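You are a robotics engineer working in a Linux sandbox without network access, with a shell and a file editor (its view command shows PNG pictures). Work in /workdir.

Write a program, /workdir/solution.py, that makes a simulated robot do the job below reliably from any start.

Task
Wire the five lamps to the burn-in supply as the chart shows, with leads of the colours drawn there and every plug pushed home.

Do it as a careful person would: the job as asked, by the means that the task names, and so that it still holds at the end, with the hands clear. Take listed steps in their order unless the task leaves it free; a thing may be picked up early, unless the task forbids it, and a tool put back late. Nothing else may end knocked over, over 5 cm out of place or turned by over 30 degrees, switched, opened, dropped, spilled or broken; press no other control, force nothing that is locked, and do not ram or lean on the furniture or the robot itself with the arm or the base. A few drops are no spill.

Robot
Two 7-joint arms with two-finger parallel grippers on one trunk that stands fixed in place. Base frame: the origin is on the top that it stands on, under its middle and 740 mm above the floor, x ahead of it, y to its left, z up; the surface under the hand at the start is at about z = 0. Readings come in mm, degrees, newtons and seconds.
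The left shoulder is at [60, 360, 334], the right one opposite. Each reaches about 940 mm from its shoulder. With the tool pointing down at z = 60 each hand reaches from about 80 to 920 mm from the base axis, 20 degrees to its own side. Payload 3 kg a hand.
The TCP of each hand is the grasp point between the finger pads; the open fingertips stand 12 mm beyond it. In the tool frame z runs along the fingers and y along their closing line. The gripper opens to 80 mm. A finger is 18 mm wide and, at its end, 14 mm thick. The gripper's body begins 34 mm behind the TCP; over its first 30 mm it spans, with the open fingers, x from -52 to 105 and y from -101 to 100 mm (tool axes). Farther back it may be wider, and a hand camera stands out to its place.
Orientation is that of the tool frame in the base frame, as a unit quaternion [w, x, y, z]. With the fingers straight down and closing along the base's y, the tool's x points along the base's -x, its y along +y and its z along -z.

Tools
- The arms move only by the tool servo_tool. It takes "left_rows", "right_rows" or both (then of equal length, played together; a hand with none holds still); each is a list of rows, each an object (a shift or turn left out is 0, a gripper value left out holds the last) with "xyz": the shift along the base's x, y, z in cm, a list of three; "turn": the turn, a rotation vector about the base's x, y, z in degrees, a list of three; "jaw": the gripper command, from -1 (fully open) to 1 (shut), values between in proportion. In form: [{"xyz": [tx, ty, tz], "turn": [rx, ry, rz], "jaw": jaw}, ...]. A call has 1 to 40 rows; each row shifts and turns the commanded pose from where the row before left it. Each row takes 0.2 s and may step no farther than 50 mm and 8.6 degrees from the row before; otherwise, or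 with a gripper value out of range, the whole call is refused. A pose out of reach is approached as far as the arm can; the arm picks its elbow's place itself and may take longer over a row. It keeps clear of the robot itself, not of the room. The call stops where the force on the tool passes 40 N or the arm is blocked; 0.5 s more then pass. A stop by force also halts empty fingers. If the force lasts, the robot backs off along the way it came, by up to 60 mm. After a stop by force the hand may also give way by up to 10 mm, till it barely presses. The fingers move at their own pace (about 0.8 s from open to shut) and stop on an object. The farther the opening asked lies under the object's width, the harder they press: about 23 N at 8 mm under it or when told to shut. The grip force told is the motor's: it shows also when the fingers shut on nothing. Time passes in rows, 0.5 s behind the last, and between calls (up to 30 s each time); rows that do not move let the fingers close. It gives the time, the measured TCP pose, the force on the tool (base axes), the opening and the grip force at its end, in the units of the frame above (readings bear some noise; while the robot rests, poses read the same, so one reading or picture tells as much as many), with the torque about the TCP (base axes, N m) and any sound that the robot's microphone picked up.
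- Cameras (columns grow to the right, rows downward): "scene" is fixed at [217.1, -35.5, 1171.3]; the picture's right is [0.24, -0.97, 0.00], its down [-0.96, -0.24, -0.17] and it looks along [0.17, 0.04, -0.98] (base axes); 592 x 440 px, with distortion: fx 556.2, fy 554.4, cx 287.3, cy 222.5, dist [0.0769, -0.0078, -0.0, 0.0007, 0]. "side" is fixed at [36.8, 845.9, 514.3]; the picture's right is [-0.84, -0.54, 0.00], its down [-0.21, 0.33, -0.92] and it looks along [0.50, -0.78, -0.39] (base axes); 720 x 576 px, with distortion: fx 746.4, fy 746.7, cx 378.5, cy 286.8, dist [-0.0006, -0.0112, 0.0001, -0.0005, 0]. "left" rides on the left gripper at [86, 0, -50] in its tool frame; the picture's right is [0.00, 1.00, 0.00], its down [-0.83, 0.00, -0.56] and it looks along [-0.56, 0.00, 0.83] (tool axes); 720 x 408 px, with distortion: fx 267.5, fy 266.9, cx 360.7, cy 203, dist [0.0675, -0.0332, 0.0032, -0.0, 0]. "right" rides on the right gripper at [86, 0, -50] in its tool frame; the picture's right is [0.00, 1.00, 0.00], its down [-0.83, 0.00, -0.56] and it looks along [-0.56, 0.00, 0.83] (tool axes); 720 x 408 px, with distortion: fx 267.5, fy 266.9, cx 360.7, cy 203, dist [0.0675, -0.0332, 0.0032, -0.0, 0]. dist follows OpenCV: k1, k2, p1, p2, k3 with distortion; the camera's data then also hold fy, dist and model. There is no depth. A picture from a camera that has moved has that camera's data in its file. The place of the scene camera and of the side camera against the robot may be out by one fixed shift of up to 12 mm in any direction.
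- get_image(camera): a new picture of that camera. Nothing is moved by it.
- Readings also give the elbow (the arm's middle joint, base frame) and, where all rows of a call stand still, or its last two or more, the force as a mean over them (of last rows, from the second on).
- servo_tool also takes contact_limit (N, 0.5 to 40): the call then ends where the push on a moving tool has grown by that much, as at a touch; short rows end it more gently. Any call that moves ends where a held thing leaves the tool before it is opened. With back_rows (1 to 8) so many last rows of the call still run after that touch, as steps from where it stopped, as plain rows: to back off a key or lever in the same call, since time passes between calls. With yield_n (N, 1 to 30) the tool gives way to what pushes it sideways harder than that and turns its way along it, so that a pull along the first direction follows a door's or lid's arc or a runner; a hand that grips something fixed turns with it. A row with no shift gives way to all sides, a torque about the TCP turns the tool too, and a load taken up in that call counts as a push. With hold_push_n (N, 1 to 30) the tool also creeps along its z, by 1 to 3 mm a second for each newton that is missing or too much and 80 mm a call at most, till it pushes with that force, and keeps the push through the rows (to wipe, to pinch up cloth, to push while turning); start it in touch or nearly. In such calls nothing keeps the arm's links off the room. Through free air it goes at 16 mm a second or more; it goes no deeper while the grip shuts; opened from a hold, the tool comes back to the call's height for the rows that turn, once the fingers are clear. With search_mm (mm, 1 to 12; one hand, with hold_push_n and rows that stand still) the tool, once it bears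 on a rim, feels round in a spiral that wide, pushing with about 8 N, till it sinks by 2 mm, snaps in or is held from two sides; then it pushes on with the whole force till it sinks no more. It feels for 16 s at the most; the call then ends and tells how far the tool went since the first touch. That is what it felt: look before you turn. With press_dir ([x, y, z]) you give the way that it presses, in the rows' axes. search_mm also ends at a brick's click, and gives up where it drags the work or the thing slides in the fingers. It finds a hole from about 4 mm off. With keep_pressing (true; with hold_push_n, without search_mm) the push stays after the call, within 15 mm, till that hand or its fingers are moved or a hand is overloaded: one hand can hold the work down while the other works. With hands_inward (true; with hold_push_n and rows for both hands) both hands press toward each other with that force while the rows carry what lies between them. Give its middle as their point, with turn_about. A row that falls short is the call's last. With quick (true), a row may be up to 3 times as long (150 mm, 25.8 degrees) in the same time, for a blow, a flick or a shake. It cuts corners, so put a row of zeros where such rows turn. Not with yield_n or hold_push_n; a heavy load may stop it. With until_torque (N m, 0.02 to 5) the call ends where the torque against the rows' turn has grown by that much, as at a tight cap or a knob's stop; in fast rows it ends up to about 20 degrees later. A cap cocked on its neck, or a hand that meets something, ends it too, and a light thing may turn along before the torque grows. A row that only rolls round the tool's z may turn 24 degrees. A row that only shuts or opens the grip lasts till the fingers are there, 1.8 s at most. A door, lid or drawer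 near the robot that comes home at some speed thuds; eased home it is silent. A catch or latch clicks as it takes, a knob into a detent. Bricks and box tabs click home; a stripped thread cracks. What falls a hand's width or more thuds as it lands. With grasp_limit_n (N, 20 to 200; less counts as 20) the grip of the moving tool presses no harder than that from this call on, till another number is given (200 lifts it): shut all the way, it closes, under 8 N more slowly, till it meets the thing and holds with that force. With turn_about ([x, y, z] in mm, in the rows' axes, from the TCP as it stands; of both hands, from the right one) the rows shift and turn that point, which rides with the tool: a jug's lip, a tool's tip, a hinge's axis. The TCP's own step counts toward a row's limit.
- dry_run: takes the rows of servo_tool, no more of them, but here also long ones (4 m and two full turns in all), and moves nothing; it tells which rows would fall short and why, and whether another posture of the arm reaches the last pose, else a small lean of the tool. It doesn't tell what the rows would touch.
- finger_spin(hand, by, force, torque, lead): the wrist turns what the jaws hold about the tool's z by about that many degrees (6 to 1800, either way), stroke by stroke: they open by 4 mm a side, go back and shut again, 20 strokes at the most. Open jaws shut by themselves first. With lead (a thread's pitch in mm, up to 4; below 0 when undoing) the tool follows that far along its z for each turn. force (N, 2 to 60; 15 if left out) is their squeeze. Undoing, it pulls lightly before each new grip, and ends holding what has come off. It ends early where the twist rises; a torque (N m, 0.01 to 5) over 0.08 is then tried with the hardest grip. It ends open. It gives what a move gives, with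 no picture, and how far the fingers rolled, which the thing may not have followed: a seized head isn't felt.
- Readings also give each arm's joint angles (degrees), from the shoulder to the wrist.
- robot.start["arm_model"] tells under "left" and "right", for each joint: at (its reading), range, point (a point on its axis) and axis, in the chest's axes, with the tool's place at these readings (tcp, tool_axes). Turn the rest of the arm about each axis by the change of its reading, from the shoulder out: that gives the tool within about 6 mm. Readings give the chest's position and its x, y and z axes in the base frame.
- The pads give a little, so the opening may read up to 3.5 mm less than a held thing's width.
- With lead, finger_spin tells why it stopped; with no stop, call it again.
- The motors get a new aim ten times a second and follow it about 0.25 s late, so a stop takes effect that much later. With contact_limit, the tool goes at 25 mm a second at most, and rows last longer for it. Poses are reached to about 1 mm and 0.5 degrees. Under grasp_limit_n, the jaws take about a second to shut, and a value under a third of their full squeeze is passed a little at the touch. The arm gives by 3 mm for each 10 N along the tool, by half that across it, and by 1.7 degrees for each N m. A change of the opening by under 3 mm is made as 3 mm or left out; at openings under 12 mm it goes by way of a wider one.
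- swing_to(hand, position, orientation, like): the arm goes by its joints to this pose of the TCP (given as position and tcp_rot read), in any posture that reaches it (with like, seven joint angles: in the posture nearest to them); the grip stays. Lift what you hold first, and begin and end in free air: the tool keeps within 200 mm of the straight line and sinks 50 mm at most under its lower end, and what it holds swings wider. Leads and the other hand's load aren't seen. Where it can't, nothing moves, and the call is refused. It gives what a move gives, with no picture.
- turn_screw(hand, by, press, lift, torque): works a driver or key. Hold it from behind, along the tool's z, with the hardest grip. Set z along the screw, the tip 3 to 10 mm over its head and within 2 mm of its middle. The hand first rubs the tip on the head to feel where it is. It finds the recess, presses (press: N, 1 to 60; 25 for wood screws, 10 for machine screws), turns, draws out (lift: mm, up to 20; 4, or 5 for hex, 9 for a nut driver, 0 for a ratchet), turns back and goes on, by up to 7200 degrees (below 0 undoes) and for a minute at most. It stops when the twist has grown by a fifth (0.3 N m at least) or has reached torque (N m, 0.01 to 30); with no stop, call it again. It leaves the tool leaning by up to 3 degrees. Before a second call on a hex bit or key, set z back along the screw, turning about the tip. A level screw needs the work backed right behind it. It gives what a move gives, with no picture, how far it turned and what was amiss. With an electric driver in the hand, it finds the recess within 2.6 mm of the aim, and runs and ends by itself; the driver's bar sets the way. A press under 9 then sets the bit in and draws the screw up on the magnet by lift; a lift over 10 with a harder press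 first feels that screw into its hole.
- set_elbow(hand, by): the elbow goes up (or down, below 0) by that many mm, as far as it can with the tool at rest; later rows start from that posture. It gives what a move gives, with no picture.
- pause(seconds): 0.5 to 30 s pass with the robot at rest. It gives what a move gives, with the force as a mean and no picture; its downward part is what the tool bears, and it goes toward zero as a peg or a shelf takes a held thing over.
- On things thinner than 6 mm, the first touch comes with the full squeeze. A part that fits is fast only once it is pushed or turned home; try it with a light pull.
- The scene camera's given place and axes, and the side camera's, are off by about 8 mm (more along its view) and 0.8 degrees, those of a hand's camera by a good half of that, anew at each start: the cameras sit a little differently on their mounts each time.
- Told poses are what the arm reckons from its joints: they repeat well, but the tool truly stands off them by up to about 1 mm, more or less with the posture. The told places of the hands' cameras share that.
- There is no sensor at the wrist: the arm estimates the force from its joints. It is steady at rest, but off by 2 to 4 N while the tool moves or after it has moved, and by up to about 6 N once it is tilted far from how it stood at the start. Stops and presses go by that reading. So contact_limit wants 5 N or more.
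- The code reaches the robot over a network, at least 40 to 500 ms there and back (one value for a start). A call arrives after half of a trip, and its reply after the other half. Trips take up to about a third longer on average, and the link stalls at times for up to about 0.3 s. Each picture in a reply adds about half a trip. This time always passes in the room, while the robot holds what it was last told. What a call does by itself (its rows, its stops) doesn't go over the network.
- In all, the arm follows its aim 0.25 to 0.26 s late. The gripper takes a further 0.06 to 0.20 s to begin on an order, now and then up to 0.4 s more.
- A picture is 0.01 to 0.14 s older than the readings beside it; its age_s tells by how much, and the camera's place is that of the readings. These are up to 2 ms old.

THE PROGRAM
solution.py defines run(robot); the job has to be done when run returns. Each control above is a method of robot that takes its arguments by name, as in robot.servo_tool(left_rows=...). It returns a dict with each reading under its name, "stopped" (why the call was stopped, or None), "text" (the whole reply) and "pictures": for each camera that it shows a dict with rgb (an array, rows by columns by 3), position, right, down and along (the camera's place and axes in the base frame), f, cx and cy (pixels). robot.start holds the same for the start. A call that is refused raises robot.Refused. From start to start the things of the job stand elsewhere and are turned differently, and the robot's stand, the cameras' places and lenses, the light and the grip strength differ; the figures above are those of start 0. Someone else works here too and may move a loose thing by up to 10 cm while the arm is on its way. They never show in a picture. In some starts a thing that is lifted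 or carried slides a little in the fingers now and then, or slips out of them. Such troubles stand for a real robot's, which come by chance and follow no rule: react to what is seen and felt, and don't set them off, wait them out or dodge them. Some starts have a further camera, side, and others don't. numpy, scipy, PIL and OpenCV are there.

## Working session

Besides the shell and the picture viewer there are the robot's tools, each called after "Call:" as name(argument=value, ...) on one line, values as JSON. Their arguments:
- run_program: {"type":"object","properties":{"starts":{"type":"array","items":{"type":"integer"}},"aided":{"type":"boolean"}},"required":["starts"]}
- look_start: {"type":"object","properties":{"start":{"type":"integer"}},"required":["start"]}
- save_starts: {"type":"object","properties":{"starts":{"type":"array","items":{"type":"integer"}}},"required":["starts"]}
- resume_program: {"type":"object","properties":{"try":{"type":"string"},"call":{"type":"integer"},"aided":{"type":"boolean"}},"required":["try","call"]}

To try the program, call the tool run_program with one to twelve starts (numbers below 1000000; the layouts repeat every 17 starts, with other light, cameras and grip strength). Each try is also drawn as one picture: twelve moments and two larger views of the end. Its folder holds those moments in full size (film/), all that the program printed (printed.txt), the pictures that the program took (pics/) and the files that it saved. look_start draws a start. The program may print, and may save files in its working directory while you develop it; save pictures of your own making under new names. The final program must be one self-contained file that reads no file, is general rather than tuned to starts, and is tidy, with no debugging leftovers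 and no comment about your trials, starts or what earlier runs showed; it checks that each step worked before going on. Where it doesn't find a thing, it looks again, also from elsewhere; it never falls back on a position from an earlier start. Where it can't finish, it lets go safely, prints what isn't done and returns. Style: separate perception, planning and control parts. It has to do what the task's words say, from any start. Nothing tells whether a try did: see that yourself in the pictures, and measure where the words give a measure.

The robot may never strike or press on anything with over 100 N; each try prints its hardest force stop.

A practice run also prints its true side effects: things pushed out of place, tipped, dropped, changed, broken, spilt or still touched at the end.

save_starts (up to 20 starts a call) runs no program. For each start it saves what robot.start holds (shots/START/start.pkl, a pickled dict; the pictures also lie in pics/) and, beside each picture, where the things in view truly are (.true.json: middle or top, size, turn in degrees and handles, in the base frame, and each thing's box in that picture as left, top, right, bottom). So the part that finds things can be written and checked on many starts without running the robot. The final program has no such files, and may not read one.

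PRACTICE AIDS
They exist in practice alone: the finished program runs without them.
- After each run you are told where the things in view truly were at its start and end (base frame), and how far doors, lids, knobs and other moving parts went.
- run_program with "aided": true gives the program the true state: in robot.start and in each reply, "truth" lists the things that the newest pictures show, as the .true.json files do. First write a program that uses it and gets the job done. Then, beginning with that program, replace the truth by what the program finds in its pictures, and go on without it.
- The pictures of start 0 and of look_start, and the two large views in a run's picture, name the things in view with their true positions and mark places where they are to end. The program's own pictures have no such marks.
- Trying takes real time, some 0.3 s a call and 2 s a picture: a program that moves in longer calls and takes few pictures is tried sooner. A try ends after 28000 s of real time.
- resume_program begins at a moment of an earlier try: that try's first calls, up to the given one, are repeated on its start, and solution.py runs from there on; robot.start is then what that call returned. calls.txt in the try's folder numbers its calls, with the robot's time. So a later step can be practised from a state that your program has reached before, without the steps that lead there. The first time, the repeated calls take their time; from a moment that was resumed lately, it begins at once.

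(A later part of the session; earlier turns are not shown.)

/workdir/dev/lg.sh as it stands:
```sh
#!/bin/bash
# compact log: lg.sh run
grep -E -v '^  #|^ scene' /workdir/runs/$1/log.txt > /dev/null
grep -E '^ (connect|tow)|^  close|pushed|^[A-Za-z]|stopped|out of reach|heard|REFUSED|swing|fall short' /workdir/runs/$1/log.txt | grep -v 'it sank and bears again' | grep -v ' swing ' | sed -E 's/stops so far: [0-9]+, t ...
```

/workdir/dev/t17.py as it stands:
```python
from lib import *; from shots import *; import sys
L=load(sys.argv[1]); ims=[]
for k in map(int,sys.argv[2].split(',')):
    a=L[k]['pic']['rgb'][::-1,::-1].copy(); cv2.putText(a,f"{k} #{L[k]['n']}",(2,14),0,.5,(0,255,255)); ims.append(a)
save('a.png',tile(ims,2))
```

Call:
run_program(starts=[17,19,23,24,28,29,30,31,33], aided=true)

```text
start 17: the program ran to its end; ended at 1018 s after 315 calls; force stops 0; side effects: none; picture: runs/015_start17/film.png
truly, at the start (base frame, mm): red lead middle [230.0, 157.0, 3.0]; red plug middle [345.0, 193.0, 7.0], turned -83.0 degrees; red plug middle [350.0, 149.0, 7.0], turned -83.0 degrees; blue lead middle [259.0, 241.0, 3.0]; blue plug middle [354.0, 315.0, 7.0], turned -62.0 degrees; blue plug middle [374.0, 276.0, 7.0], turned -62.0 degrees; green lead middle [352.0, -315.0, 3.0]; green plug middle [469.0, -289.0, 7.0], turned -88.0 degrees; green plug middle [471.0, -333.0, 7.0], turned -88.0 degrees; black lead middle [357.0, 345.0, 3.0]; black plug middle [458.0, 375.0, 7.0], turned -61.0 degrees; black plug middle [479.0, 336.0, 7.0], turned -61.0 degrees; orange lead middle [349.0, -501.0, 3.0]; orange plug middle [433.0, -415.0, 7.0], turned -55.0 degrees; orange plug middle [458.0, -451.0, 7.0], turned -55.0 degrees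; wiring chart middle [676.0, 331.0, 133.0], turned -82.0 degrees
truly, at the end (base frame, mm): red lead middle [304.0, 36.0, 44.0]; red plug middle [366.0, 80.0, 40.0], turned -90.0 degrees; red plug middle [446.0, 15.0, 98.0], turned 90.0 degrees; blue lead middle [302.0, 55.0, 39.0]; blue plug middle [446.0, 80.0, 98.0], turned -92.0 degrees; blue plug middle [366.0, 15.0, 40.0], turned -90.0 degrees; green lead middle [318.0, -140.0, 51.0]; green plug middle [446.0, -180.0, 98.0], turned 135.0 degrees; green plug middle [366.0, -50.0, 40.0], turned -90.0 degrees; black lead middle [338.0, -38.0, 52.0]; black plug middle [366.0, -115.0, 40.0], turned -90.0 degrees; black plug middle [446.0, -50.0, 98.0], turned -90.0 degrees; orange lead middle [338.0, -193.0, 39.0]; orange plug middle [366.0, -180.0, 40.0], turned -90.0 degrees; orange plug middle [446.0, -115.0, 98.0], turned 90.0 degrees
inspect 0 [1.0, 0.95, 1.0, 1.0, 1.0, 1.0, 0.6, 0.9, 1.0, 1.0]
done in 10
real time 699 cpu 18

start 19: the program ran to its end; ended at 1316 s after 380 calls; force stops 0; side effects: none; picture: runs/015_start19/film.png
truly, at the start (base frame, mm): red lead middle [364.0, 205.0, 4.0]; red plug middle [478.0, 152.0, 7.0], turned -126.0 degrees; red plug middle [441.0, 120.0, 7.0], turned -120.0 degrees; blue lead middle [335.0, 246.0, 3.0]; blue plug middle [456.0, 246.0, 7.0], turned -103.0 degrees; blue plug middle [446.0, 203.0, 7.0], turned -102.0 degrees; green lead middle [287.0, -396.0, 3.0]; green plug middle [390.0, -333.0, 7.0], turned -69.0 degrees; green plug middle [405.0, -375.0, 7.0], turned -69.0 degrees; black lead middle [361.0, 330.0, 3.0]; black plug middle [470.0, 379.0, 7.0], turned -76.0 degrees; black plug middle [482.0, 337.0,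 7.0], turned -76.0 degrees; orange lead middle [458.0, -387.0, 5.0]; orange plug middle [567.0, -431.0, 7.0], turned -123.0 degrees; orange plug middle [542.0, -467.0, 7.0], turned -124.0 degrees; wiring chart middle [650.0, 360.0, 133.0], turned -85.0 degrees
truly, at the end (base frame, mm): red lead middle [334.0, 38.0, 38.0]; red plug middle [446.0, -35.0, 98.0], turned 92.0 degrees; red plug middle [366.0, 30.0, 40.0], turned -91.0 degrees; blue lead middle [327.0, 43.0, 44.0]; blue plug middle [366.0, -35.0, 40.0], turned -90.0 degrees; blue plug middle [446.0, 30.0, 98.0], turned -91.0 degrees; green lead middle [331.0, -134.0, 50.0]; green plug middle [446.0, -230.0, 98.0], turned -90.0 degrees; green plug middle [366.0, -100.0, 41.0], turned 89.0 degrees; black lead middle [324.0, -93.0, 33.0]; black plug middle [366.0, -165.0, 40.0], turned -90.0 degrees; black plug middle [446.0, -100.0, 98.0], turned 90.0 degrees; orange lead middle [325.0, -231.0, 39.0]; orange plug middle [366.0, -230.0, 40.0], turned -90.0 degrees; orange plug middle [446.0, -165.0, 98.0], turned 90.0 degrees
inspect 0 [0.96, 1.0, 0.35, 1.0, 1.0, 1.0, 1.0, 1.0, 1.0, 1.0]
done in 13
real time 904 cpu 43

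start 23: the program ran to its end; ended at 1445 s after 404 calls; force stops 0; side effects: none; picture: runs/015_start23/film.png
truly, at the start (base frame, mm): red lead middle [341.0, 216.0, 3.0]; red plug middle [464.0, 216.0, 7.0], turned -108.0 degrees; red plug middle [450.0, 174.0, 7.0], turned -108.0 degrees; blue lead middle [251.0, 250.0, 3.0]; blue plug middle [371.0, 255.0, 7.0], turned -98.0 degrees; blue plug middle [365.0, 212.0, 7.0], turned -98.0 degrees; green lead middle [306.0, -332.0, 3.0]; green plug middle [416.0, -281.0, 7.0], turned -76.0 degrees; green plug middle [426.0, -324.0, 7.0], turned -76.0 degrees; black lead middle [293.0, 391.0, 3.0]; black plug middle [404.0, 439.0, 7.0], turned -77.0 degrees; black plug middle [413.0, 396.0, 7.0], turned -77.0 degrees; orange lead middle [347.0, -446.0, 3.0]; orange plug middle [452.0, -386.0, 7.0], turned -70.0 degrees; orange plug middle [466.0, -427.0, 7.0], turned -70.0 degrees; wiring chart middle [670.0, 373.0, 133.0], turned -95.0 degrees
truly, at the end (base frame, mm): red lead middle [319.0, 15.0, 36.0]; red plug middle [366.0, 80.0, 40.0], turned -90.0 degrees; red plug middle [446.0, 15.0, 98.0], turned -90.0 degrees; blue lead middle [322.0, 91.0, 49.0]; blue plug middle [366.0, 15.0, 40.0], turned -90.0 degrees; blue plug middle [446.0, 80.0, 98.0], turned -89.0 degrees; green lead middle [359.0, -95.0, 107.0]; green plug middle [446.0, -180.0, 98.0], turned -90.0 degrees; green plug middle [366.0, -50.0, 40.0], turned -90.0 degrees; black lead middle [340.0, -64.0, 103.0]; black plug middle [364.0, -115.0, 40.0], turned -90.0 degrees; black plug middle [446.0, -50.0, 98.0], turned 90.0 degrees; orange lead middle [338.0, -193.0, 39.0]; orange plug middle [366.0, -180.0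, 40.0], turned -90.0 degrees; orange plug middle [446.0, -115.0, 98.0], turned 90.0 degrees
REGRIP
FAILED push red lamp
inspect 0 [1.0, 1.0, 0.7, 1.0, 1.0, 1.0, 1.0, 1.0, 1.0, 1.0]
done in 13
real time 998 cpu 26

start 24: the program ran to its end; ended at 698 s after 200 calls; force stops 0; side effects: none; picture: runs/015_start24/film.png
truly, at the start (base frame, mm): red lead middle [410.0, 177.0, 3.0]; red plug middle [514.0, 222.0, 7.0], turned -64.0 degrees; red plug middle [533.0, 183.0, 7.0], turned -64.0 degrees; blue lead middle [268.0, 258.0, 3.0]; blue plug middle [382.0, 296.0, 7.0], turned -82.0 degrees; blue plug middle [388.0, 252.0, 7.0], turned -82.0 degrees; green lead middle [349.0, -257.0, 3.0]; green plug middle [469.0, -269.0, 7.0], turned -106.0 degrees; green plug middle [457.0, -311.0, 7.0], turned -106.0 degrees; black lead middle [285.0, 352.0, 3.0]; black plug middle [402.0, 380.0, 7.0], turned -87.0 degrees; black plug middle [404.0, 337.0, 7.0], turned -87.0 degrees; orange lead middle [427.0, -369.0, 3.0]; orange plug middle [537.0, -319.0, 7.0], turned -76.0 degrees; orange plug middle [547.0, -362.0, 7.0], turned -76.0 degrees; wiring chart middle [712.0, 343.0, 133.0], turned -90.0 degrees
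truly, at the end (base frame, mm): red lead middle [303.0, 32.0, 38.0]; red plug middle [366.0, 80.0, 40.0], turned -90.0 degrees; red plug middle [446.0, 15.0, 98.0], turned -91.0 degrees; blue lead middle [327.0, 82.0, 38.0]; blue plug middle [445.0, 80.0, 97.0], turned 91.0 degrees; blue plug middle [366.0, 15.0, 40.0], turned -90.0 degrees; green lead middle [413.0, 82.0, 102.0]; green plug middle [413.0, 55.0, 84.0], turned 139.0 degrees; green plug middle [359.0, 140.0, 15.0], turned 149.0 degrees; black lead middle [233.0, -21.0, 20.0]; black plug middle [189.0, 168.0, 7.0], turned 12.0 degrees; black plug middle [366.0, -115.0, 40.0], turned -90.0 degrees; orange lead middle [427.0, -369.0, 3.0]; orange plug middle [537.0, -319.0, 7.0], turned -76.0 degrees; orange plug middle [547.0, -362.0, 7.0], turned -76.0 degrees
MISSED green False
Not done: no way was found to take the remaining leads. Leads not known to be wired: orange green black
real time 452 cpu 27

start 28: the program ran to its end; ended at 1184 s after 372 calls; force stops 0; side effects: none; picture: runs/015_start28/film.png
truly, at the start (base frame, mm): red lead middle [257.0, 167.0, 4.0]; red plug middle [360.0, 226.0, 7.0], turned -74.0 degrees; red plug middle [373.0, 184.0, 7.0], turned -74.0 degrees; blue lead middle [168.0, 155.0, 3.0]; blue plug middle [279.0, 199.0, 7.0], turned -79.0 degrees; blue plug middle [288.0, 156.0, 7.0], turned -79.0 degrees; green lead middle [314.0, -265.0, 4.0]; green plug middle [421.0, -290.0, 7.0], turned -123.0 degrees; green plug middle [420.0, -336.0, 7.0], turned -119.0 degrees; black lead middle [355.0, 253.0, 3.0]; black plug middle [448.0, 278.0, 7.0], turned -53.0 degrees; black plug middle [475.0, 243.0, 7.0], turned -53.0 degrees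; orange lead middle [372.0, -308.0, 3.0]; orange plug middle [483.0, -355.0, 7.0], turned -124.0 degrees; orange plug middle [458.0, -391.0, 7.0], turned -123.0 degrees; wiring chart middle [636.0, 306.0, 133.0], turned -86.0 degrees
truly, at the end (base frame, mm): red lead middle [261.0, 19.0, 81.0]; red plug middle [315.0, 80.0, 40.0], turned -90.0 degrees; red plug middle [392.0, 15.0, 98.0], turned -89.0 degrees; blue lead middle [225.0, 45.0, 27.0]; blue plug middle [310.0, 11.0, 14.0], turned -143.0 degrees; blue plug middle [241.0, 26.0, 16.0], turned -80.0 degrees; green lead middle [261.0, -148.0, 40.0]; green plug middle [396.0, -180.0, 98.0], turned 90.0 degrees; green plug middle [316.0, -50.0, 40.0], turned -90.0 degrees; black lead middle [281.0, -31.0, 42.0]; black plug middle [316.0, -115.0, 40.0], turned -90.0 degrees; black plug middle [396.0, -50.0, 98.0], turned -90.0 degrees; orange lead middle [298.0, -199.0, 37.0]; orange plug middle [316.0, -180.0, 40.0], turned -89.0 degrees; orange plug middle [396.0, -115.0, 98.0], turned 91.0 degrees
UNPLUG blue supply
MISSED blue False
MISSED blue True
Not done: no way was found to take the remaining leads. Leads not known to be wired: blue
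real time 887 cpu 58

start 29: the program ran to its end; ended at 1341 s after 389 calls; force stops 0; side effects: none; picture: runs/015_start29/film.png
truly, at the start (base frame, mm): red lead middle [253.0, 232.0, 3.0]; red plug middle [365.0, 189.0, 7.0], turned -122.0 degrees; red plug middle [342.0, 151.0, 7.0], turned -122.0 degrees; blue lead middle [357.0, 241.0, 3.0]; blue plug middle [469.0, 232.0, 7.0], turned -91.0 degrees; blue plug middle [468.0, 188.0, 7.0], turned -91.0 degrees; green lead middle [482.0, -444.0, 3.0]; green plug middle [574.0, -367.0, 7.0], turned -60.0 degrees; green plug middle [595.0, -405.0, 7.0], turned -60.0 degrees; black lead middle [363.0, 465.0, 3.0]; black plug middle [470.0, 411.0, 7.0], turned -127.0 degrees; black plug middle [444.0, 376.0, 7.0], turned -127.0 degrees; orange lead middle [296.0, -419.0, 3.0]; orange plug middle [414.0, -391.0, 7.0], turned -87.0 degrees; orange plug middle [416.0, -435.0, 7.0], turned -87.0 degrees; wiring chart middle [679.0, 313.0, 133.0], turned -91.0 degrees
truly, at the end (base frame, mm): red lead middle [339.0, -2.0, 36.0]; red plug middle [366.0, 80.0, 40.0], turned 90.0 degrees; red plug middle [446.0, 15.0, 98.0], turned -90.0 degrees; blue lead middle [316.0, 88.0, 41.0]; blue plug middle [366.0, 15.0, 40.0], turned -90.0 degrees; blue plug middle [446.0, 80.0, 98.0], turned 90.0 degrees; green lead middle [325.0, -131.0, 38.0]; green plug middle [446.0, -180.0, 98.0], turned -90.0 degrees; green plug middle [366.0, -50.0, 40.0], turned -90.0 degrees; black lead middle [316.0, -39.0, 39.0]; black plug middle [366.0, -115.0, 40.0], turned -90.0 degrees; black plug middle [446.0, -50.0, 98.0], turned 90.0 degrees; orange lead middle [345.0, -197.0, 37.0]; orange plug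 middle [366.0, -180.0, 40.0], turned -90.0 degrees; orange plug middle [446.0, -115.0, 98.0], turned 89.0 degrees
MISSED red True
MISSED red True
MISSED red False
inspect 0 [1.0, 1.0, 1.0, 1.0, 0.96, 1.0, 0.39, 0.56, 1.0, 1.0]
done in 14
real time 854 cpu 33

start 30: the program ran to its end; ended at 1117 s after 351 calls; force stops 1, the hardest at 40 N; side effects: none; picture: runs/015_start30/film.png
truly, at the start (base frame, mm): red lead middle [357.0, 307.0, 4.0]; red plug middle [470.0, 280.0, 7.0], turned -114.0 degrees; red plug middle [462.0, 240.0, 7.0], turned -114.0 degrees; blue lead middle [394.0, 365.0, 4.0]; blue plug middle [514.0, 383.0, 7.0], turned -92.0 degrees; blue plug middle [509.0, 340.0, 7.0], turned -94.0 degrees; green lead middle [443.0, -277.0, 3.0]; green plug middle [542.0, -209.0, 7.0], turned -66.0 degrees; green plug middle [559.0, -249.0, 7.0], turned -66.0 degrees; black lead middle [262.0, 425.0, 3.0]; black plug middle [370.0, 479.0, 7.0], turned -74.0 degrees; black plug middle [382.0, 436.0, 7.0], turned -74.0 degrees; orange lead middle [440.0, -384.0, 3.0]; orange plug middle [543.0, -322.0, 7.0], turned -70.0 degrees; orange plug middle [559.0, -364.0, 7.0], turned -70.0 degrees; wiring chart middle [671.0, 449.0, 133.0], turned -96.0 degrees
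truly, at the end (base frame, mm): red lead middle [329.0, 134.0, 66.0]; red plug middle [446.0, 65.0, 98.0], turned 90.0 degrees; red plug middle [365.0, 130.0, 41.0], turned 90.0 degrees; blue lead middle [328.0, 63.0, 51.0]; blue plug middle [446.0, 130.0, 98.0], turned -90.0 degrees; blue plug middle [366.0, 65.0, 40.0], turned -90.0 degrees; green lead middle [309.0, -94.0, 40.0]; green plug middle [446.0, -130.0, 98.0], turned 90.0 degrees; green plug middle [366.0, 0.0, 40.0], turned 91.0 degrees; black lead middle [325.0, 4.0, 34.0]; black plug middle [366.0, -65.0, 40.0], turned -90.0 degrees; black plug middle [446.0, 0.0, 98.0], turned -66.0 degrees; orange lead middle [341.0, -144.0, 40.0]; orange plug middle [366.0, -130.0, 40.0], turned -90.0 degrees; orange plug middle [446.0, -65.0, 98.0], turned 90.0 degrees
inspect 0 [1.0, 1.0, 0.6, 1.0, 1.0, 1.0, 1.0, 0.56, 1.0, 1.0]
done in 12
real time 784 cpu 30

start 31: the program ran to its end; ended at 1024 s after 310 calls; force stops 0; side effects: none; picture: runs/015_start31/film.png
truly, at the start (base frame, mm): red lead middle [335.0, 313.0, 3.0]; red plug middle [445.0, 264.0, 7.0], turned -125.0 degrees; red plug middle [420.0, 228.0, 7.0], turned -125.0 degrees; blue lead middle [408.0, 245.0, 5.0]; blue plug middle [518.0, 285.0, 7.0], turned -78.0 degrees; blue plug middle [527.0, 242.0, 7.0], turned -78.0 degrees; green lead middle [477.0, -281.0, 3.0]; green plug middle [596.0, -264.0, 7.0], turned -92.0 degrees; green plug middle [595.0, -308.0, 7.0], turned -92.0 degrees; black lead middle [283.0, 386.0, 4.0]; black plug middle [371.0, 468.0, 7.0], turned -58.0 degrees; black plug middle [395.0, 430.0, 7.0], turned -57.0 degrees; orange lead middle [322.0, -423.0, 3.0]; orange plug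 middle [426.0, -362.0, 7.0], turned -69.0 degrees; orange plug middle [441.0, -403.0, 7.0], turned -70.0 degrees; wiring chart middle [671.0, 432.0, 133.0], turned -92.0 degrees
truly, at the end (base frame, mm): red lead middle [356.0, 152.0, 39.0]; red plug middle [366.0, 130.0, 40.0], turned -90.0 degrees; red plug middle [446.0, 65.0, 98.0], turned 90.0 degrees; blue lead middle [310.0, 93.0, 40.0]; blue plug middle [366.0, 65.0, 40.0], turned -90.0 degrees; blue plug middle [446.0, 130.0, 98.0], turned 86.0 degrees; green lead middle [317.0, -85.0, 38.0]; green plug middle [366.0, 0.0, 40.0], turned -90.0 degrees; green plug middle [446.0, -130.0, 98.0], turned 84.0 degrees; black lead middle [312.0, 6.0, 41.0]; black plug middle [366.0, -65.0, 40.0], turned -90.0 degrees; black plug middle [446.0, 0.0, 98.0], turned 90.0 degrees; orange lead middle [349.0, -148.0, 38.0]; orange plug middle [366.0, -130.0, 40.0], turned -90.0 degrees; orange plug middle [446.0, -65.0, 98.0], turned 90.0 degrees
inspect 0 [1.0, 0.74, 1.0, 1.0, 0.97, 1.0, 0.6, 0.56, 1.0, 1.0]
done in 10
real time 664 cpu 23

start 33: the program ran to its end; ended at 1082 s after 333 calls; force stops 0; side effects: none; picture: runs/015_start33/film.png
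truly, at the start (base frame, mm): red lead middle [258.0, 314.0, 4.0]; red plug middle [378.0, 321.0, 7.0], turned -95.0 degrees; red plug middle [373.0, 277.0, 7.0], turned -97.0 degrees; blue lead middle [270.0, 358.0, 4.0]; blue plug middle [377.0, 402.0, 7.0], turned -80.0 degrees; blue plug middle [394.0, 364.0, 7.0], turned -84.0 degrees; green lead middle [460.0, -145.0, 6.0]; green plug middle [584.0, -142.0, 7.0], turned -118.0 degrees; green plug middle [563.0, -181.0, 7.0], turned -118.0 degrees; black lead middle [325.0, 491.0, 3.0]; black plug middle [442.0, 516.0, 7.0], turned -89.0 degrees; black plug middle [443.0, 472.0, 7.0], turned -89.0 degrees; orange lead middle [372.0, -175.0, 3.0]; orange plug middle [496.0, -186.0, 7.0], turned -120.0 degrees; orange plug middle [474.0, -224.0, 7.0], turned -120.0 degrees; wiring chart middle [658.0, 514.0, 133.0], turned -79.0 degrees
truly, at the end (base frame, mm): red lead middle [341.0, 182.0, 47.0]; red plug middle [446.0, 115.0, 98.0], turned 90.0 degrees; red plug middle [366.0, 180.0, 40.0], turned -90.0 degrees; blue lead middle [335.0, 101.0, 45.0]; blue plug middle [446.0, 180.0, 98.0], turned -112.0 degrees; blue plug middle [366.0, 115.0, 40.0], turned -91.0 degrees; green lead middle [312.0, -44.0, 41.0]; green plug middle [446.0, -80.0, 98.0], turned 90.0 degrees; green plug middle [366.0, 50.0, 40.0], turned -90.0 degrees; black lead middle [328.0, 62.0, 29.0]; black plug middle [366.0, -15.0, 40.0], turned -90.0 degrees; black plug middle [446.0, 50.0, 98.0], turned 90.0 degrees; orange lead middle [304.0, -35.0, 40.0]; orange plug middle [446.0, -15.0, 97.0], turned 123.0 degrees; orange plug middle [366.0, -80.0, 40.0], turned -90.0 degrees
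inspect 0 [0.7, 1.0, 1.0, 1.0, 1.0, 0.58, 1.0, 1.0, 1.0, 1.0]
done in 11
real time 759 cpu 29
```

```bash
cd /workdir; for s in 24 28; do echo == $s; dev/lg.sh 015_start$s 170 | grep -v "^ close '" | grep -v "changed by as much\|stopped in row . (.* hand): the force on the tool chan"; done; cd dev; python3 maps.py 015_start24 0 9 3 2.4
```

```text
== 24
 connect 'red', 'left', ([504.6, 234.9, 14.5]), yaw=24.4), opening=60.0, cost=2.1, yaw=24.4) supply [ 218.8 -181.2 7. ]
 pushed red left [-3.6 -0.7 1.6] 1
 connect 'blue', 'left', ([387.6, 251.1, 14.5]), yaw=8.8), cost=0.3, yaw=8.8) supply [488. 323.2 7. ]
 pushed blue left [ 0.2 -0.5 2.4] 1
 connect 'blue', 'left', ([453.4, 304.2, 14.5]), yaw=58.8), cost=0.5, yaw=58.8) lamp None
 pushed blue left [ 1.4 -0.7 -0.4] 1
 connect 'red', 'left', ([ 218.5, -106.8, 14.5]), yaw=-90.1), cost=0.4, yaw=-90.1) lamp None
 pushed red left [ 1.4 -0.1 -0.4] 1
 tow 'green', 'left', ([ 312. , -272.6, 13. ]), yaw=-7.5), cost=2.8, yaw=352.4, ahead=145.0) ([ 200., -150., 7.]), yaw=-90)
 tow 'green', 'left', ([533.8, 286.9, 13. ]), yaw=-65.6), opening=78.0, cost=3.2, yaw=294.3, ahead=-55.0) ([450., 450., 7.]), yaw=90)
 close None
MISSED green False
 #156 servo l t=545 p=[430.8, 300.6, 379.7] w=79.7 j=[-16, -34, 30, 141, -4, 73, -80] heard: thud
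 connect 'black', 'left', ([403.6, 333.1, 14.5]), yaw=2.0), cost=0.8, yaw=2.0) supply [199.9 194.9 7. ]
 pushed black left [ 1.7 -0.9 1.1] 1
Not done: no way was found to take the remaining leads. Leads not known to be wired: orange green black
real time 452 cpu 27
== 28
 connect 'orange', 'right', ([ 482.3, -353.5, 14.5]), yaw=-32.2), cost=0.5, yaw=-32.2) supply [ 432. -488.7 7. ]
 pushed orange right [ 1.6 -0.8 1.9] 1
 connect 'black', 'left', ([445. , 275.2, 14.5]), yaw=36.6), cost=0.4, yaw=36.6) supply [172.6 94.2 7. ]
 pushed black left [-1.7 -0.8 -0.3] 1
 connect 'orange', 'right', ([ 399.7, -478.5, 14.5]), yaw=-58.8), cost=0.5, yaw=-58.8) lamp None
 pushed orange right [ 1.8 -0.7 -0.1] 1
 connect 'green', 'right', ([ 413.6, -371.3, 14.5]), yaw=-37.7), cost=0.4, yaw=-37.7) supply [ 377.1 -378.6 7. ]
 pushed green right [ 1.8 -0.5 1.2] 1
 #126 dry left hand would fall short: row 16 (row 16: the arm is stretched; short by 11.0 mm and 1.0 degrees; another posture of the arm reaches the last pose)
 connect 'green', 'right', ([ 345.6, -351.4, 14.5]), yaw=-69.1), opening=44.0, cost=1.6, yaw=-69.1) lamp None
 pushed green right [ 2.2 -1. 0.2] 1
 connect 'black', 'right', ([174.7, 127.8, 14.5]), yaw=243.2), cost=3.8, yaw=-116.7) lamp None
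 pushed again 0
 #166 servo r t=524 p=[390.6, -49.0, 106.7] w=12.9 j=[26, 10, 16, 148, -24, 18, 64] heard: snap
 pushed again -7
 pushed black right [-3.8 -0.5 1.2] 1
 connect 'red', 'right', ([357.3, 234.3, 14.5]), yaw=17.6), opening=44.0, cost=1.6, yaw=17.6) supply [ 145.6 -169.6 7. ]
 pushed red right [ 1.6 -0.5 0.2] 1
 connect 'blue', 'right', ([278.1, 199.6, 14.5]), yaw=0.5), opening=32.0, cost=1.8, yaw=12.5) supply [ 289.5 -324.5 7. ]
 pushed blue right [ 0.5 -0.6 -1. ] 1
 connect 'red', 'left', ([ 148.8, -140.8, 14.5]), yaw=-108.6), cost=1.4, yaw=-108.6) lamp None
 pushed red left [ 1.2 -0.3 -0.6] 1
 tow 'blue', 'right', ([167.2, -97.8, 13. ]), yaw=138.0), opening=44.0, cost=3.8, yaw=498.0, ahead=-151.0) ([252. , 252.1, 7. ]), yaw=79.8)
 #264 servo r t=898 p=[268.2, -39.1, 376.6] w=79.9 j=[-86, 24, 143, 130, 0, 88, 39] heard: thud
UNPLUG blue supply
 #294 servo l t=977 p=[284.0, 15.4, 47.3] w=12.9 j=[-48, -43, 117, 146, 75, 39, 6] heard: pop
 tow 'blue', 'left', ([202.9, 78.6, 14.9]), yaw=-46.2, pitch=18.0), opening=36.0, cost=4.3, yaw=289.7, ahead=67.0) ([400., 300., 7.]), yaw=-60)
MISSED blue False
 tow 'blue', 'right', ([179.2, 93.1, 14.7]), yaw=90.5, pitch=-15.0), opening=79, cost=6.5, yaw=438.5, ahead=-79.0) ([ 550., -450., 7.]), yaw=-90)
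MISSED blue True
Not done: no way was found to take the remaining leads. Leads not known to be wired: blue
real time 887 cpu 58
```

View /workdir/v/a.png

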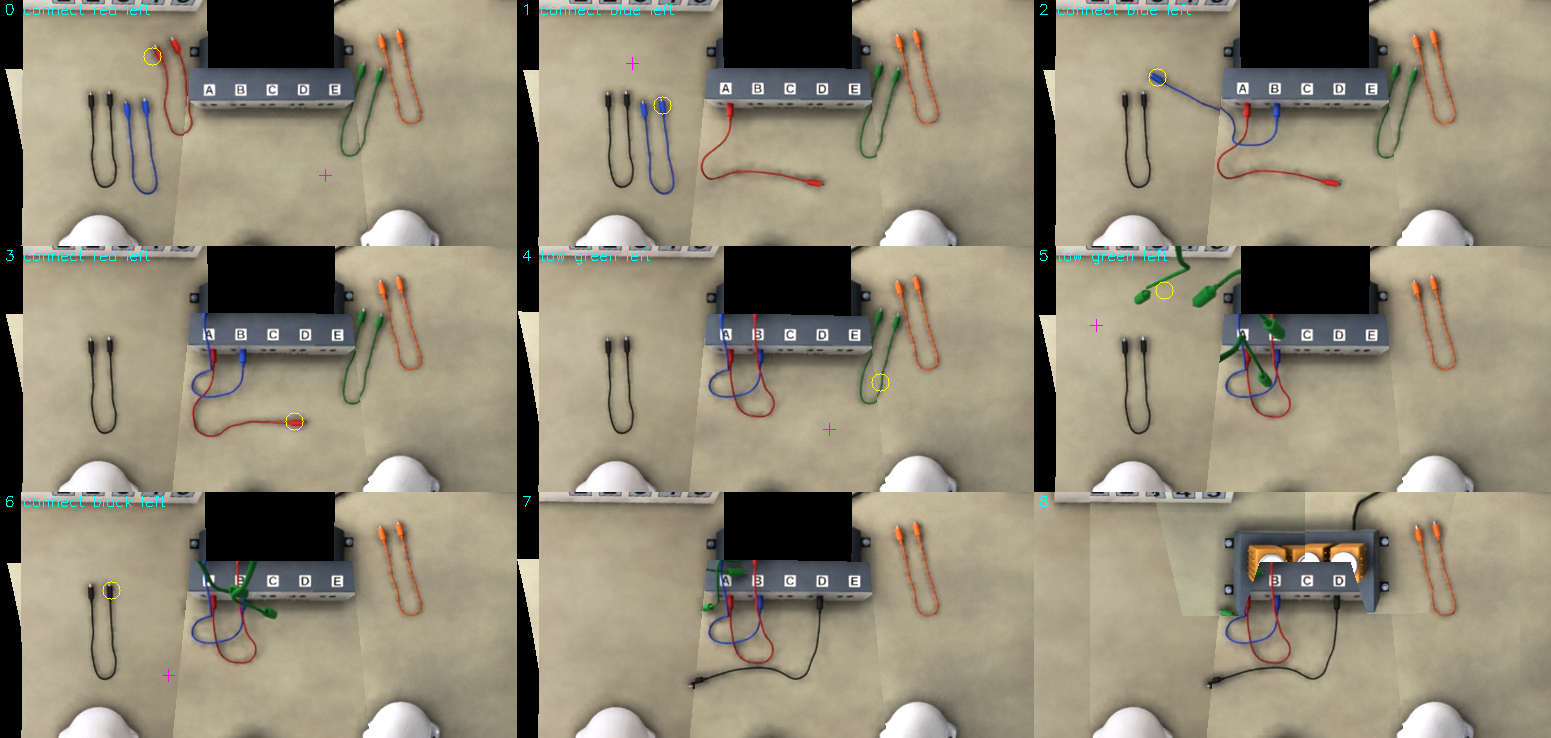

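```bash
cd /workdir/dev; grep -A22 "^ tow Hold(colour='green'" ../runs/015_start24/log.txt | head -24 | cut -c1-170; grep -A22 "^ tow Hold(colour='blue'" ../runs/015_start28/log.txt | head -24| cut -c1-170
```

```text
 tow Hold(colour='green', hand='left', pose=Pose(xyz=array([ 312. , -272.6,   13. ]), yaw=-7.598562124005269, pitch=0.0), opening=28.0, cost=2.854881757000089, place=arra
  #129 servo l t=442 p=[371.5, -252.2, 319.3] F=[0.6, -1.1, -1.1] w=80.0 j=[24, 36, 52, 84, -28, 75, 71]
  #130 servo l t=444 p=[311.6, -272.3, 109.9] F=[-0.5, -1.4, 1.4] w=80.0 j=[33, 49, 43, 94, -40, 54, 83]
  #131 image left shot37
  close Hold(colour='green', hand='left', pose=Pose(xyz=array([ 311.4, -272.8,   13. ]), yaw=-7.4183158528399105, pitch=0.0), opening=28.0, cost=1.413160244090543, place=
  #132 servo l t=447 p=[311.5, -273.0, 31.0] F=[0.9, -1.4, 0.6] w=28.0 j=[36, 57, 38, 91, -45, 48, 85]
  #133 servo l t=449 p=[311.4, -273.3, 13.9] F=[0.0, -1.2, -1.1] w=28.0 j=[37, 59, 37, 90, -45, 47, 86]
  #134 servo l t=451 p=[311.8, -273.2, 12.2] F=[0.0, -0.5, -0.3] w=27.8 j=[37, 59, 37, 90, -45, 47, 86] stopped in row 7 (left hand): the force on the tool changed by as 
  #135 servo l t=452 p=[311.8, -273.4, 13.3] F=[0.3, -1.6, -0.5] w=28.0 j=[37, 59, 37, 90, -45, 47, 86]
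  #136 servo l t=454 p=[311.8, -273.4, 13.2] F=[0.3, -1.5, -0.5] w=3.0 j=[37, 59, 37, 90, -45, 47, 86]
  #137 servo l t=493 p=[200.5, -4.8, 34.2] F=[0.2, -2.0, 0.4] w=3.0 j=[12, 28, 44, 150, -63, 21, 24]
  #138 servo l t=495 p=[200.0, -4.7, 27.8] F=[-0.2, -1.3, 1.7] w=3.0 j=[14, 29, 42, 149, -65, 20, 26] stopped in row 2 (left hand): the force on the tool changed by as mu
  #139 servo l t=496 p=[199.7, -4.7, 27.7] F=[0.2, -1.2, 1.3] w=3.0 j=[14, 29, 42, 149, -65, 20, 26] stopped in row 4 (left hand): the force on the tool changed by as muc
  #140 servo l t=498 p=[200.8, -4.6, 28.8] F=[0.0, -1.5, 1.2] w=3.0 j=[14, 28, 42, 149, -66, 20, 26]
  #141 servo l t=499 p=[200.8, -4.6, 28.7] F=[0.0, -1.5, 1.0] w=28.0 j=[14, 28, 42, 149, -66, 20, 27]
  #142 servo l t=502 p=[200.2, -4.4, 88.5] F=[0.9, -1.0, -1.1] w=28.0 j=[-4, 17, 64, 155, -43, 23, 10]
  #143 servo l t=506 p=[320.9, -49.2, 380.2] F=[0.3, -0.2, 0.1] w=79.7 j=[-55, 11, 109, 114, 10, 84, 53]
  #144 image left shot38
  #145 servo l t=511 p=[431.1, 301.2, 379.9] F=[1.8, -1.3, 0.5] w=79.7 j=[-87, 59, 128, 136, -54, 107, -33]
  #146 image left shot39
  #147 swing l t=516 p=[170.0, 769.9, 559.8] F=[-0.5, -0.6, -0.9] w=79.7 j=[-73, -22, -2, 108, 0, 94, -45]
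  #148 servo r t=522 p=[429.7, -399.5, 380.2] F=[-0.4, -1.2, 1.0] w=80.0 j=[-27, -37, 26, 145, -5, 67, -94]
  #149 image right shot40
--
 tow Hold(colour='blue', hand='right', pose=Pose(xyz=array([167.2, -97.8,  13. ]), yaw=138.09479169674037, pitch=0.0), opening=44.0, cost=3.845177298146127, place=array([
  #251 servo r t=849 p=[166.9, -97.8, 109.2] F=[-0.2, -0.6, 0.2] w=79.5 j=[11, -32, 78, 172, 65, 35, -113]
  #252 image right shot67
  close Hold(colour='blue', hand='right', pose=Pose(xyz=array([167.7, -97.2,  13. ]), yaw=139.06722802846454, pitch=0.0), opening=44.0, cost=2.320580764435016, place=arra
  #253 servo r t=851 p=[167.7, -96.9, 29.8] F=[0.4, -1.3, 0.2] w=43.7 j=[-31, -30, 123, 163, 90, 24, -134]
  #254 servo r t=853 p=[167.1, -97.1, 14.2] F=[0.5, -1.3, 0.0] w=43.7 j=[-34, -34, 127, 161, 96, 26, -138]
  #255 servo r t=854 p=[167.1, -96.7, 12.5] F=[0.6, -2.2, 0.5] w=43.7 j=[-34, -34, 128, 161, 96, 27, -138] stopped in row 4 (right hand): the force on the tool changed by
  #256 servo r t=855 p=[167.1, -96.7, 13.5] F=[0.8, -2.3, -0.6] w=43.7 j=[-34, -34, 127, 161, 96, 26, -138]
  #257 servo r t=858 p=[167.3, -96.9, 13.4] F=[1.0, -2.4, -0.6] w=2.6 j=[-34, -34, 127, 161, 97, 27, -139]
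  #258 servo r t=883 p=[225.7, 103.3, 35.6] F=[0.3, -1.2, 0.3] w=2.6 j=[-86, -28, 160, 136, 27, 21, -209]
  #259 servo r t=884 p=[227.0, 103.6, 27.9] F=[0.3, -1.7, 1.3] w=2.6 j=[-86, -29, 161, 135, 28, 20, -210] stopped in row 2 (right hand): the force on the tool changed by 
  #260 servo r t=885 p=[227.1, 103.6, 27.9] F=[0.4, -1.9, 1.4] w=2.6 j=[-86, -29, 161, 135, 28, 20, -210] stopped in row 4 (right hand): the force on the tool changed by 
  #261 servo r t=886 p=[226.6, 103.2, 29.4] F=[0.9, -1.5, 0.6] w=2.6 j=[-86, -29, 161, 135, 28, 20, -210]
  #262 servo r t=888 p=[226.6, 103.2, 29.4] F=[1.1, -1.5, 0.6] w=28.5 j=[-86, -29, 161, 135, 28, 20, -210]
  #263 servo r t=890 p=[226.5, 102.7, 88.5] F=[0.6, -2.8, -1.8] w=28.5 j=[-80, -20, 153, 138, 20, 26, -204]
  #264 servo r t=898 p=[268.2, -39.1, 376.6] F=[1.6, -0.8, -0.2] w=79.9 j=[-86, 24, 143, 130, 0, 88, 39] heard: thud
  #265 servo r t=900 p=[269.5, -49.6, 380.9] F=[0.3, -1.9, 0.2] w=79.9 j=[-92, 28, 144, 134, 5, 84, 56]
  #266 image right shot68
  #267 servo r t=904 p=[379.2, -399.7, 381.0] F=[1.2, -1.8, -0.2] w=79.9 j=[-107, 70, 136, 146, -55, 111, -43]
  #268 image right shot69
  #269 swing r t=909 p=[169.6, -770.1, 559.7] F=[1.4, -1.4, -0.6] w=79.9 j=[-73, -22, -2, 108, -1, 94, -45]
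  #270 servo l t=914 p=[379.7, 299.9, 379.9] F=[-0.1, 2.7, -0.8] w=79.9 j=[-19, -47, 33, 148, 4, 76, -87]
  #271 image left shot70
--
```

```bash
cd /workdir/dev; python3 t17.py 015_start24 38,39; cp ../v/a.png ../v/b.png; python3 t17.py 015_start28 67,68; python3 -c "
import cv2,numpy as np
a=cv2.imread('../v/b.png');b=cv2.imread('../v/a.png');cv2.imwrite('../v/a.png',np.vstack([a,b]))"; cat ../runs/015_start24/calls.txt | sed -n 136,142p | cut -c1-200
```

```text
136 454.1 s servo_tool
137 493.3 s servo_tool
138 494.8 s servo_tool
139 496.3 s servo_tool
140 497.6 s servo_tool
141 499.4 s servo_tool
142 501.5 s servo_tool
```

View /workdir/v/a.png

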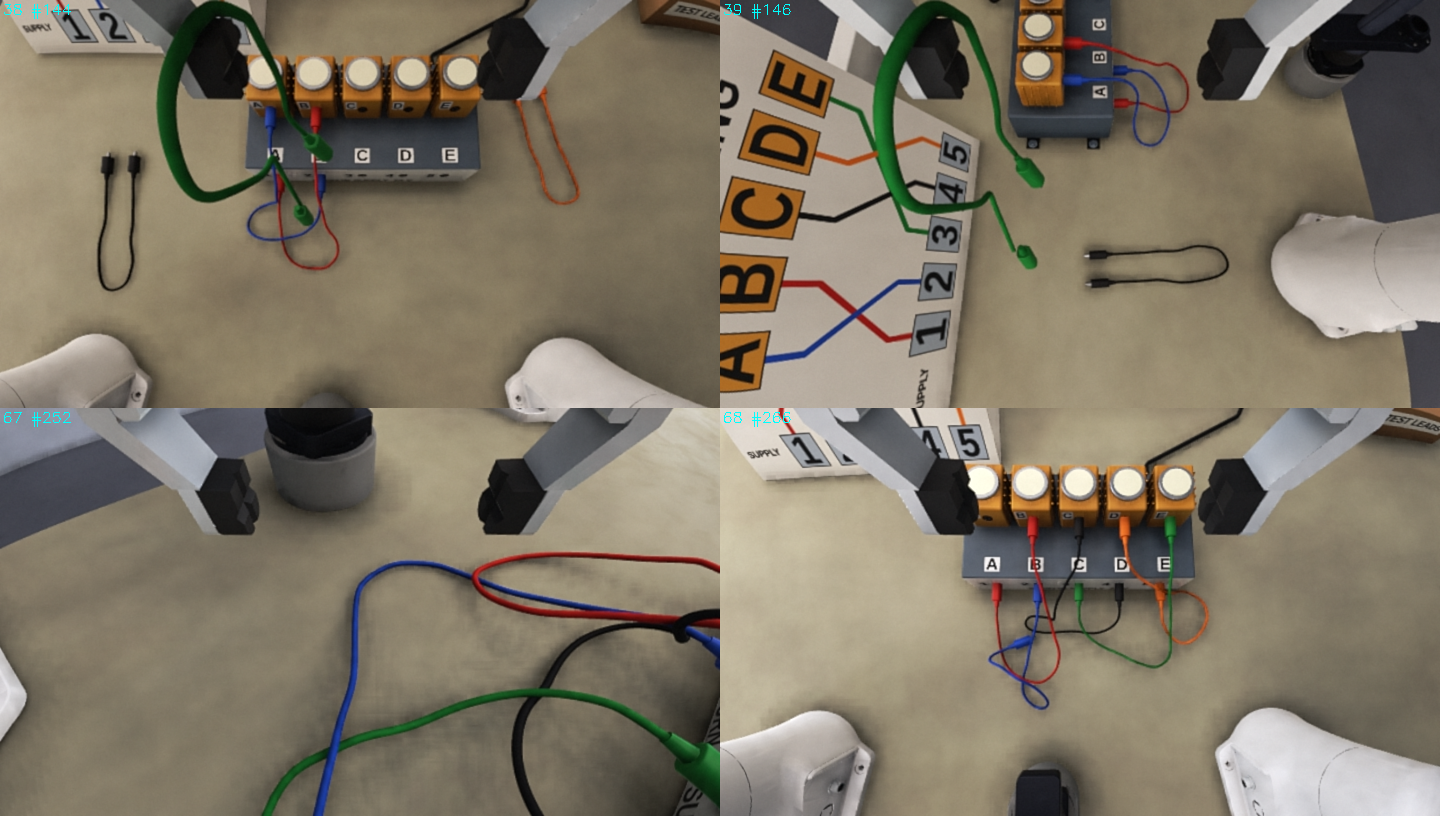

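```bash
cd /workdir/dev; python3 maps.py 015_start28 8 20 3 2.4; grep -A14 "^UNPLUG" ../runs/015_start28/log.txt | cut -c1-200
```

```text
UNPLUG blue supply
  #289 servo l t=968 p=[309.3, 15.3, 112.1] F=[0.5, 1.5, -1.4] w=28.5 j=[-40, -40, 102, 146, 63, 45, 11]
  #290 servo l t=969 p=[310.1, 15.5, 65.4] F=[0.4, 0.1, 0.7] w=28.5 j=[-49, -42, 113, 144, 71, 41, 6]
  #291 servo l t=971 p=[310.1, 15.2, 52.4] F=[1.4, 0.5, 2.4] w=28.5 j=[-51, -44, 116, 143, 73, 41, 4]
  #292 servo l t=973 p=[310.2, 15.0, 48.5] F=[-0.5, -1.7, 2.7] w=28.5 j=[-52, -44, 117, 143, 74, 40, 4]
  #293 servo l t=975 p=[310.2, 14.8, 48.0] F=[-1.8, -0.5, 1.8] w=12.9 j=[-52, -44, 117, 143, 74, 40, 4]
  #294 servo l t=977 p=[284.0, 15.4, 47.3] F=[2.5, 0.4, 0.0] w=12.9 j=[-48, -43, 117, 146, 75, 39, 6] heard: pop
  #295 dry every row is in reach
  #296 servo l t=987 p=[284.6, 16.1, 245.2] F=[2.6, 0.8, -7.6] w=12.9 j=[-14, -44, 69, 147, 47, 63, 21] stopped in row 6 (left hand): the force on the tool changed by as much as was asked; the command
  #297 servo l t=997 p=[284.2, 15.1, 25.0] F=[-1.5, 1.0, 1.5] w=12.9 j=[-53, -43, 124, 144, 79, 35, 3] stopped in row 7 (left hand): the force on the tool changed by as much as was asked; the commande
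  #298 servo l t=998 p=[284.3, 15.1, 25.1] F=[-1.5, 1.1, 0.0] w=28.1 j=[-53, -43, 124, 144, 79, 35, 3]
  #299 servo l t=1000 p=[284.3, 15.6, 84.8] F=[0.2, 0.4, -0.1] w=28.1 j=[-42, -36, 109, 148, 66, 38, 11]
  #300 servo l t=1003 p=[269.8, -49.8, 379.9] F=[-1.0, -1.4, 0.0] w=79.9 j=[-20, -24, 65, 119, 37, 93, 34]
  #301 image left shot78
  #302 servo l t=1007 p=[379.5, 300.2, 380.2] F=[1.0, -0.9, -0.7] w=79.9 j=[-8, -43, 25, 148, -4, 76, -79]
```

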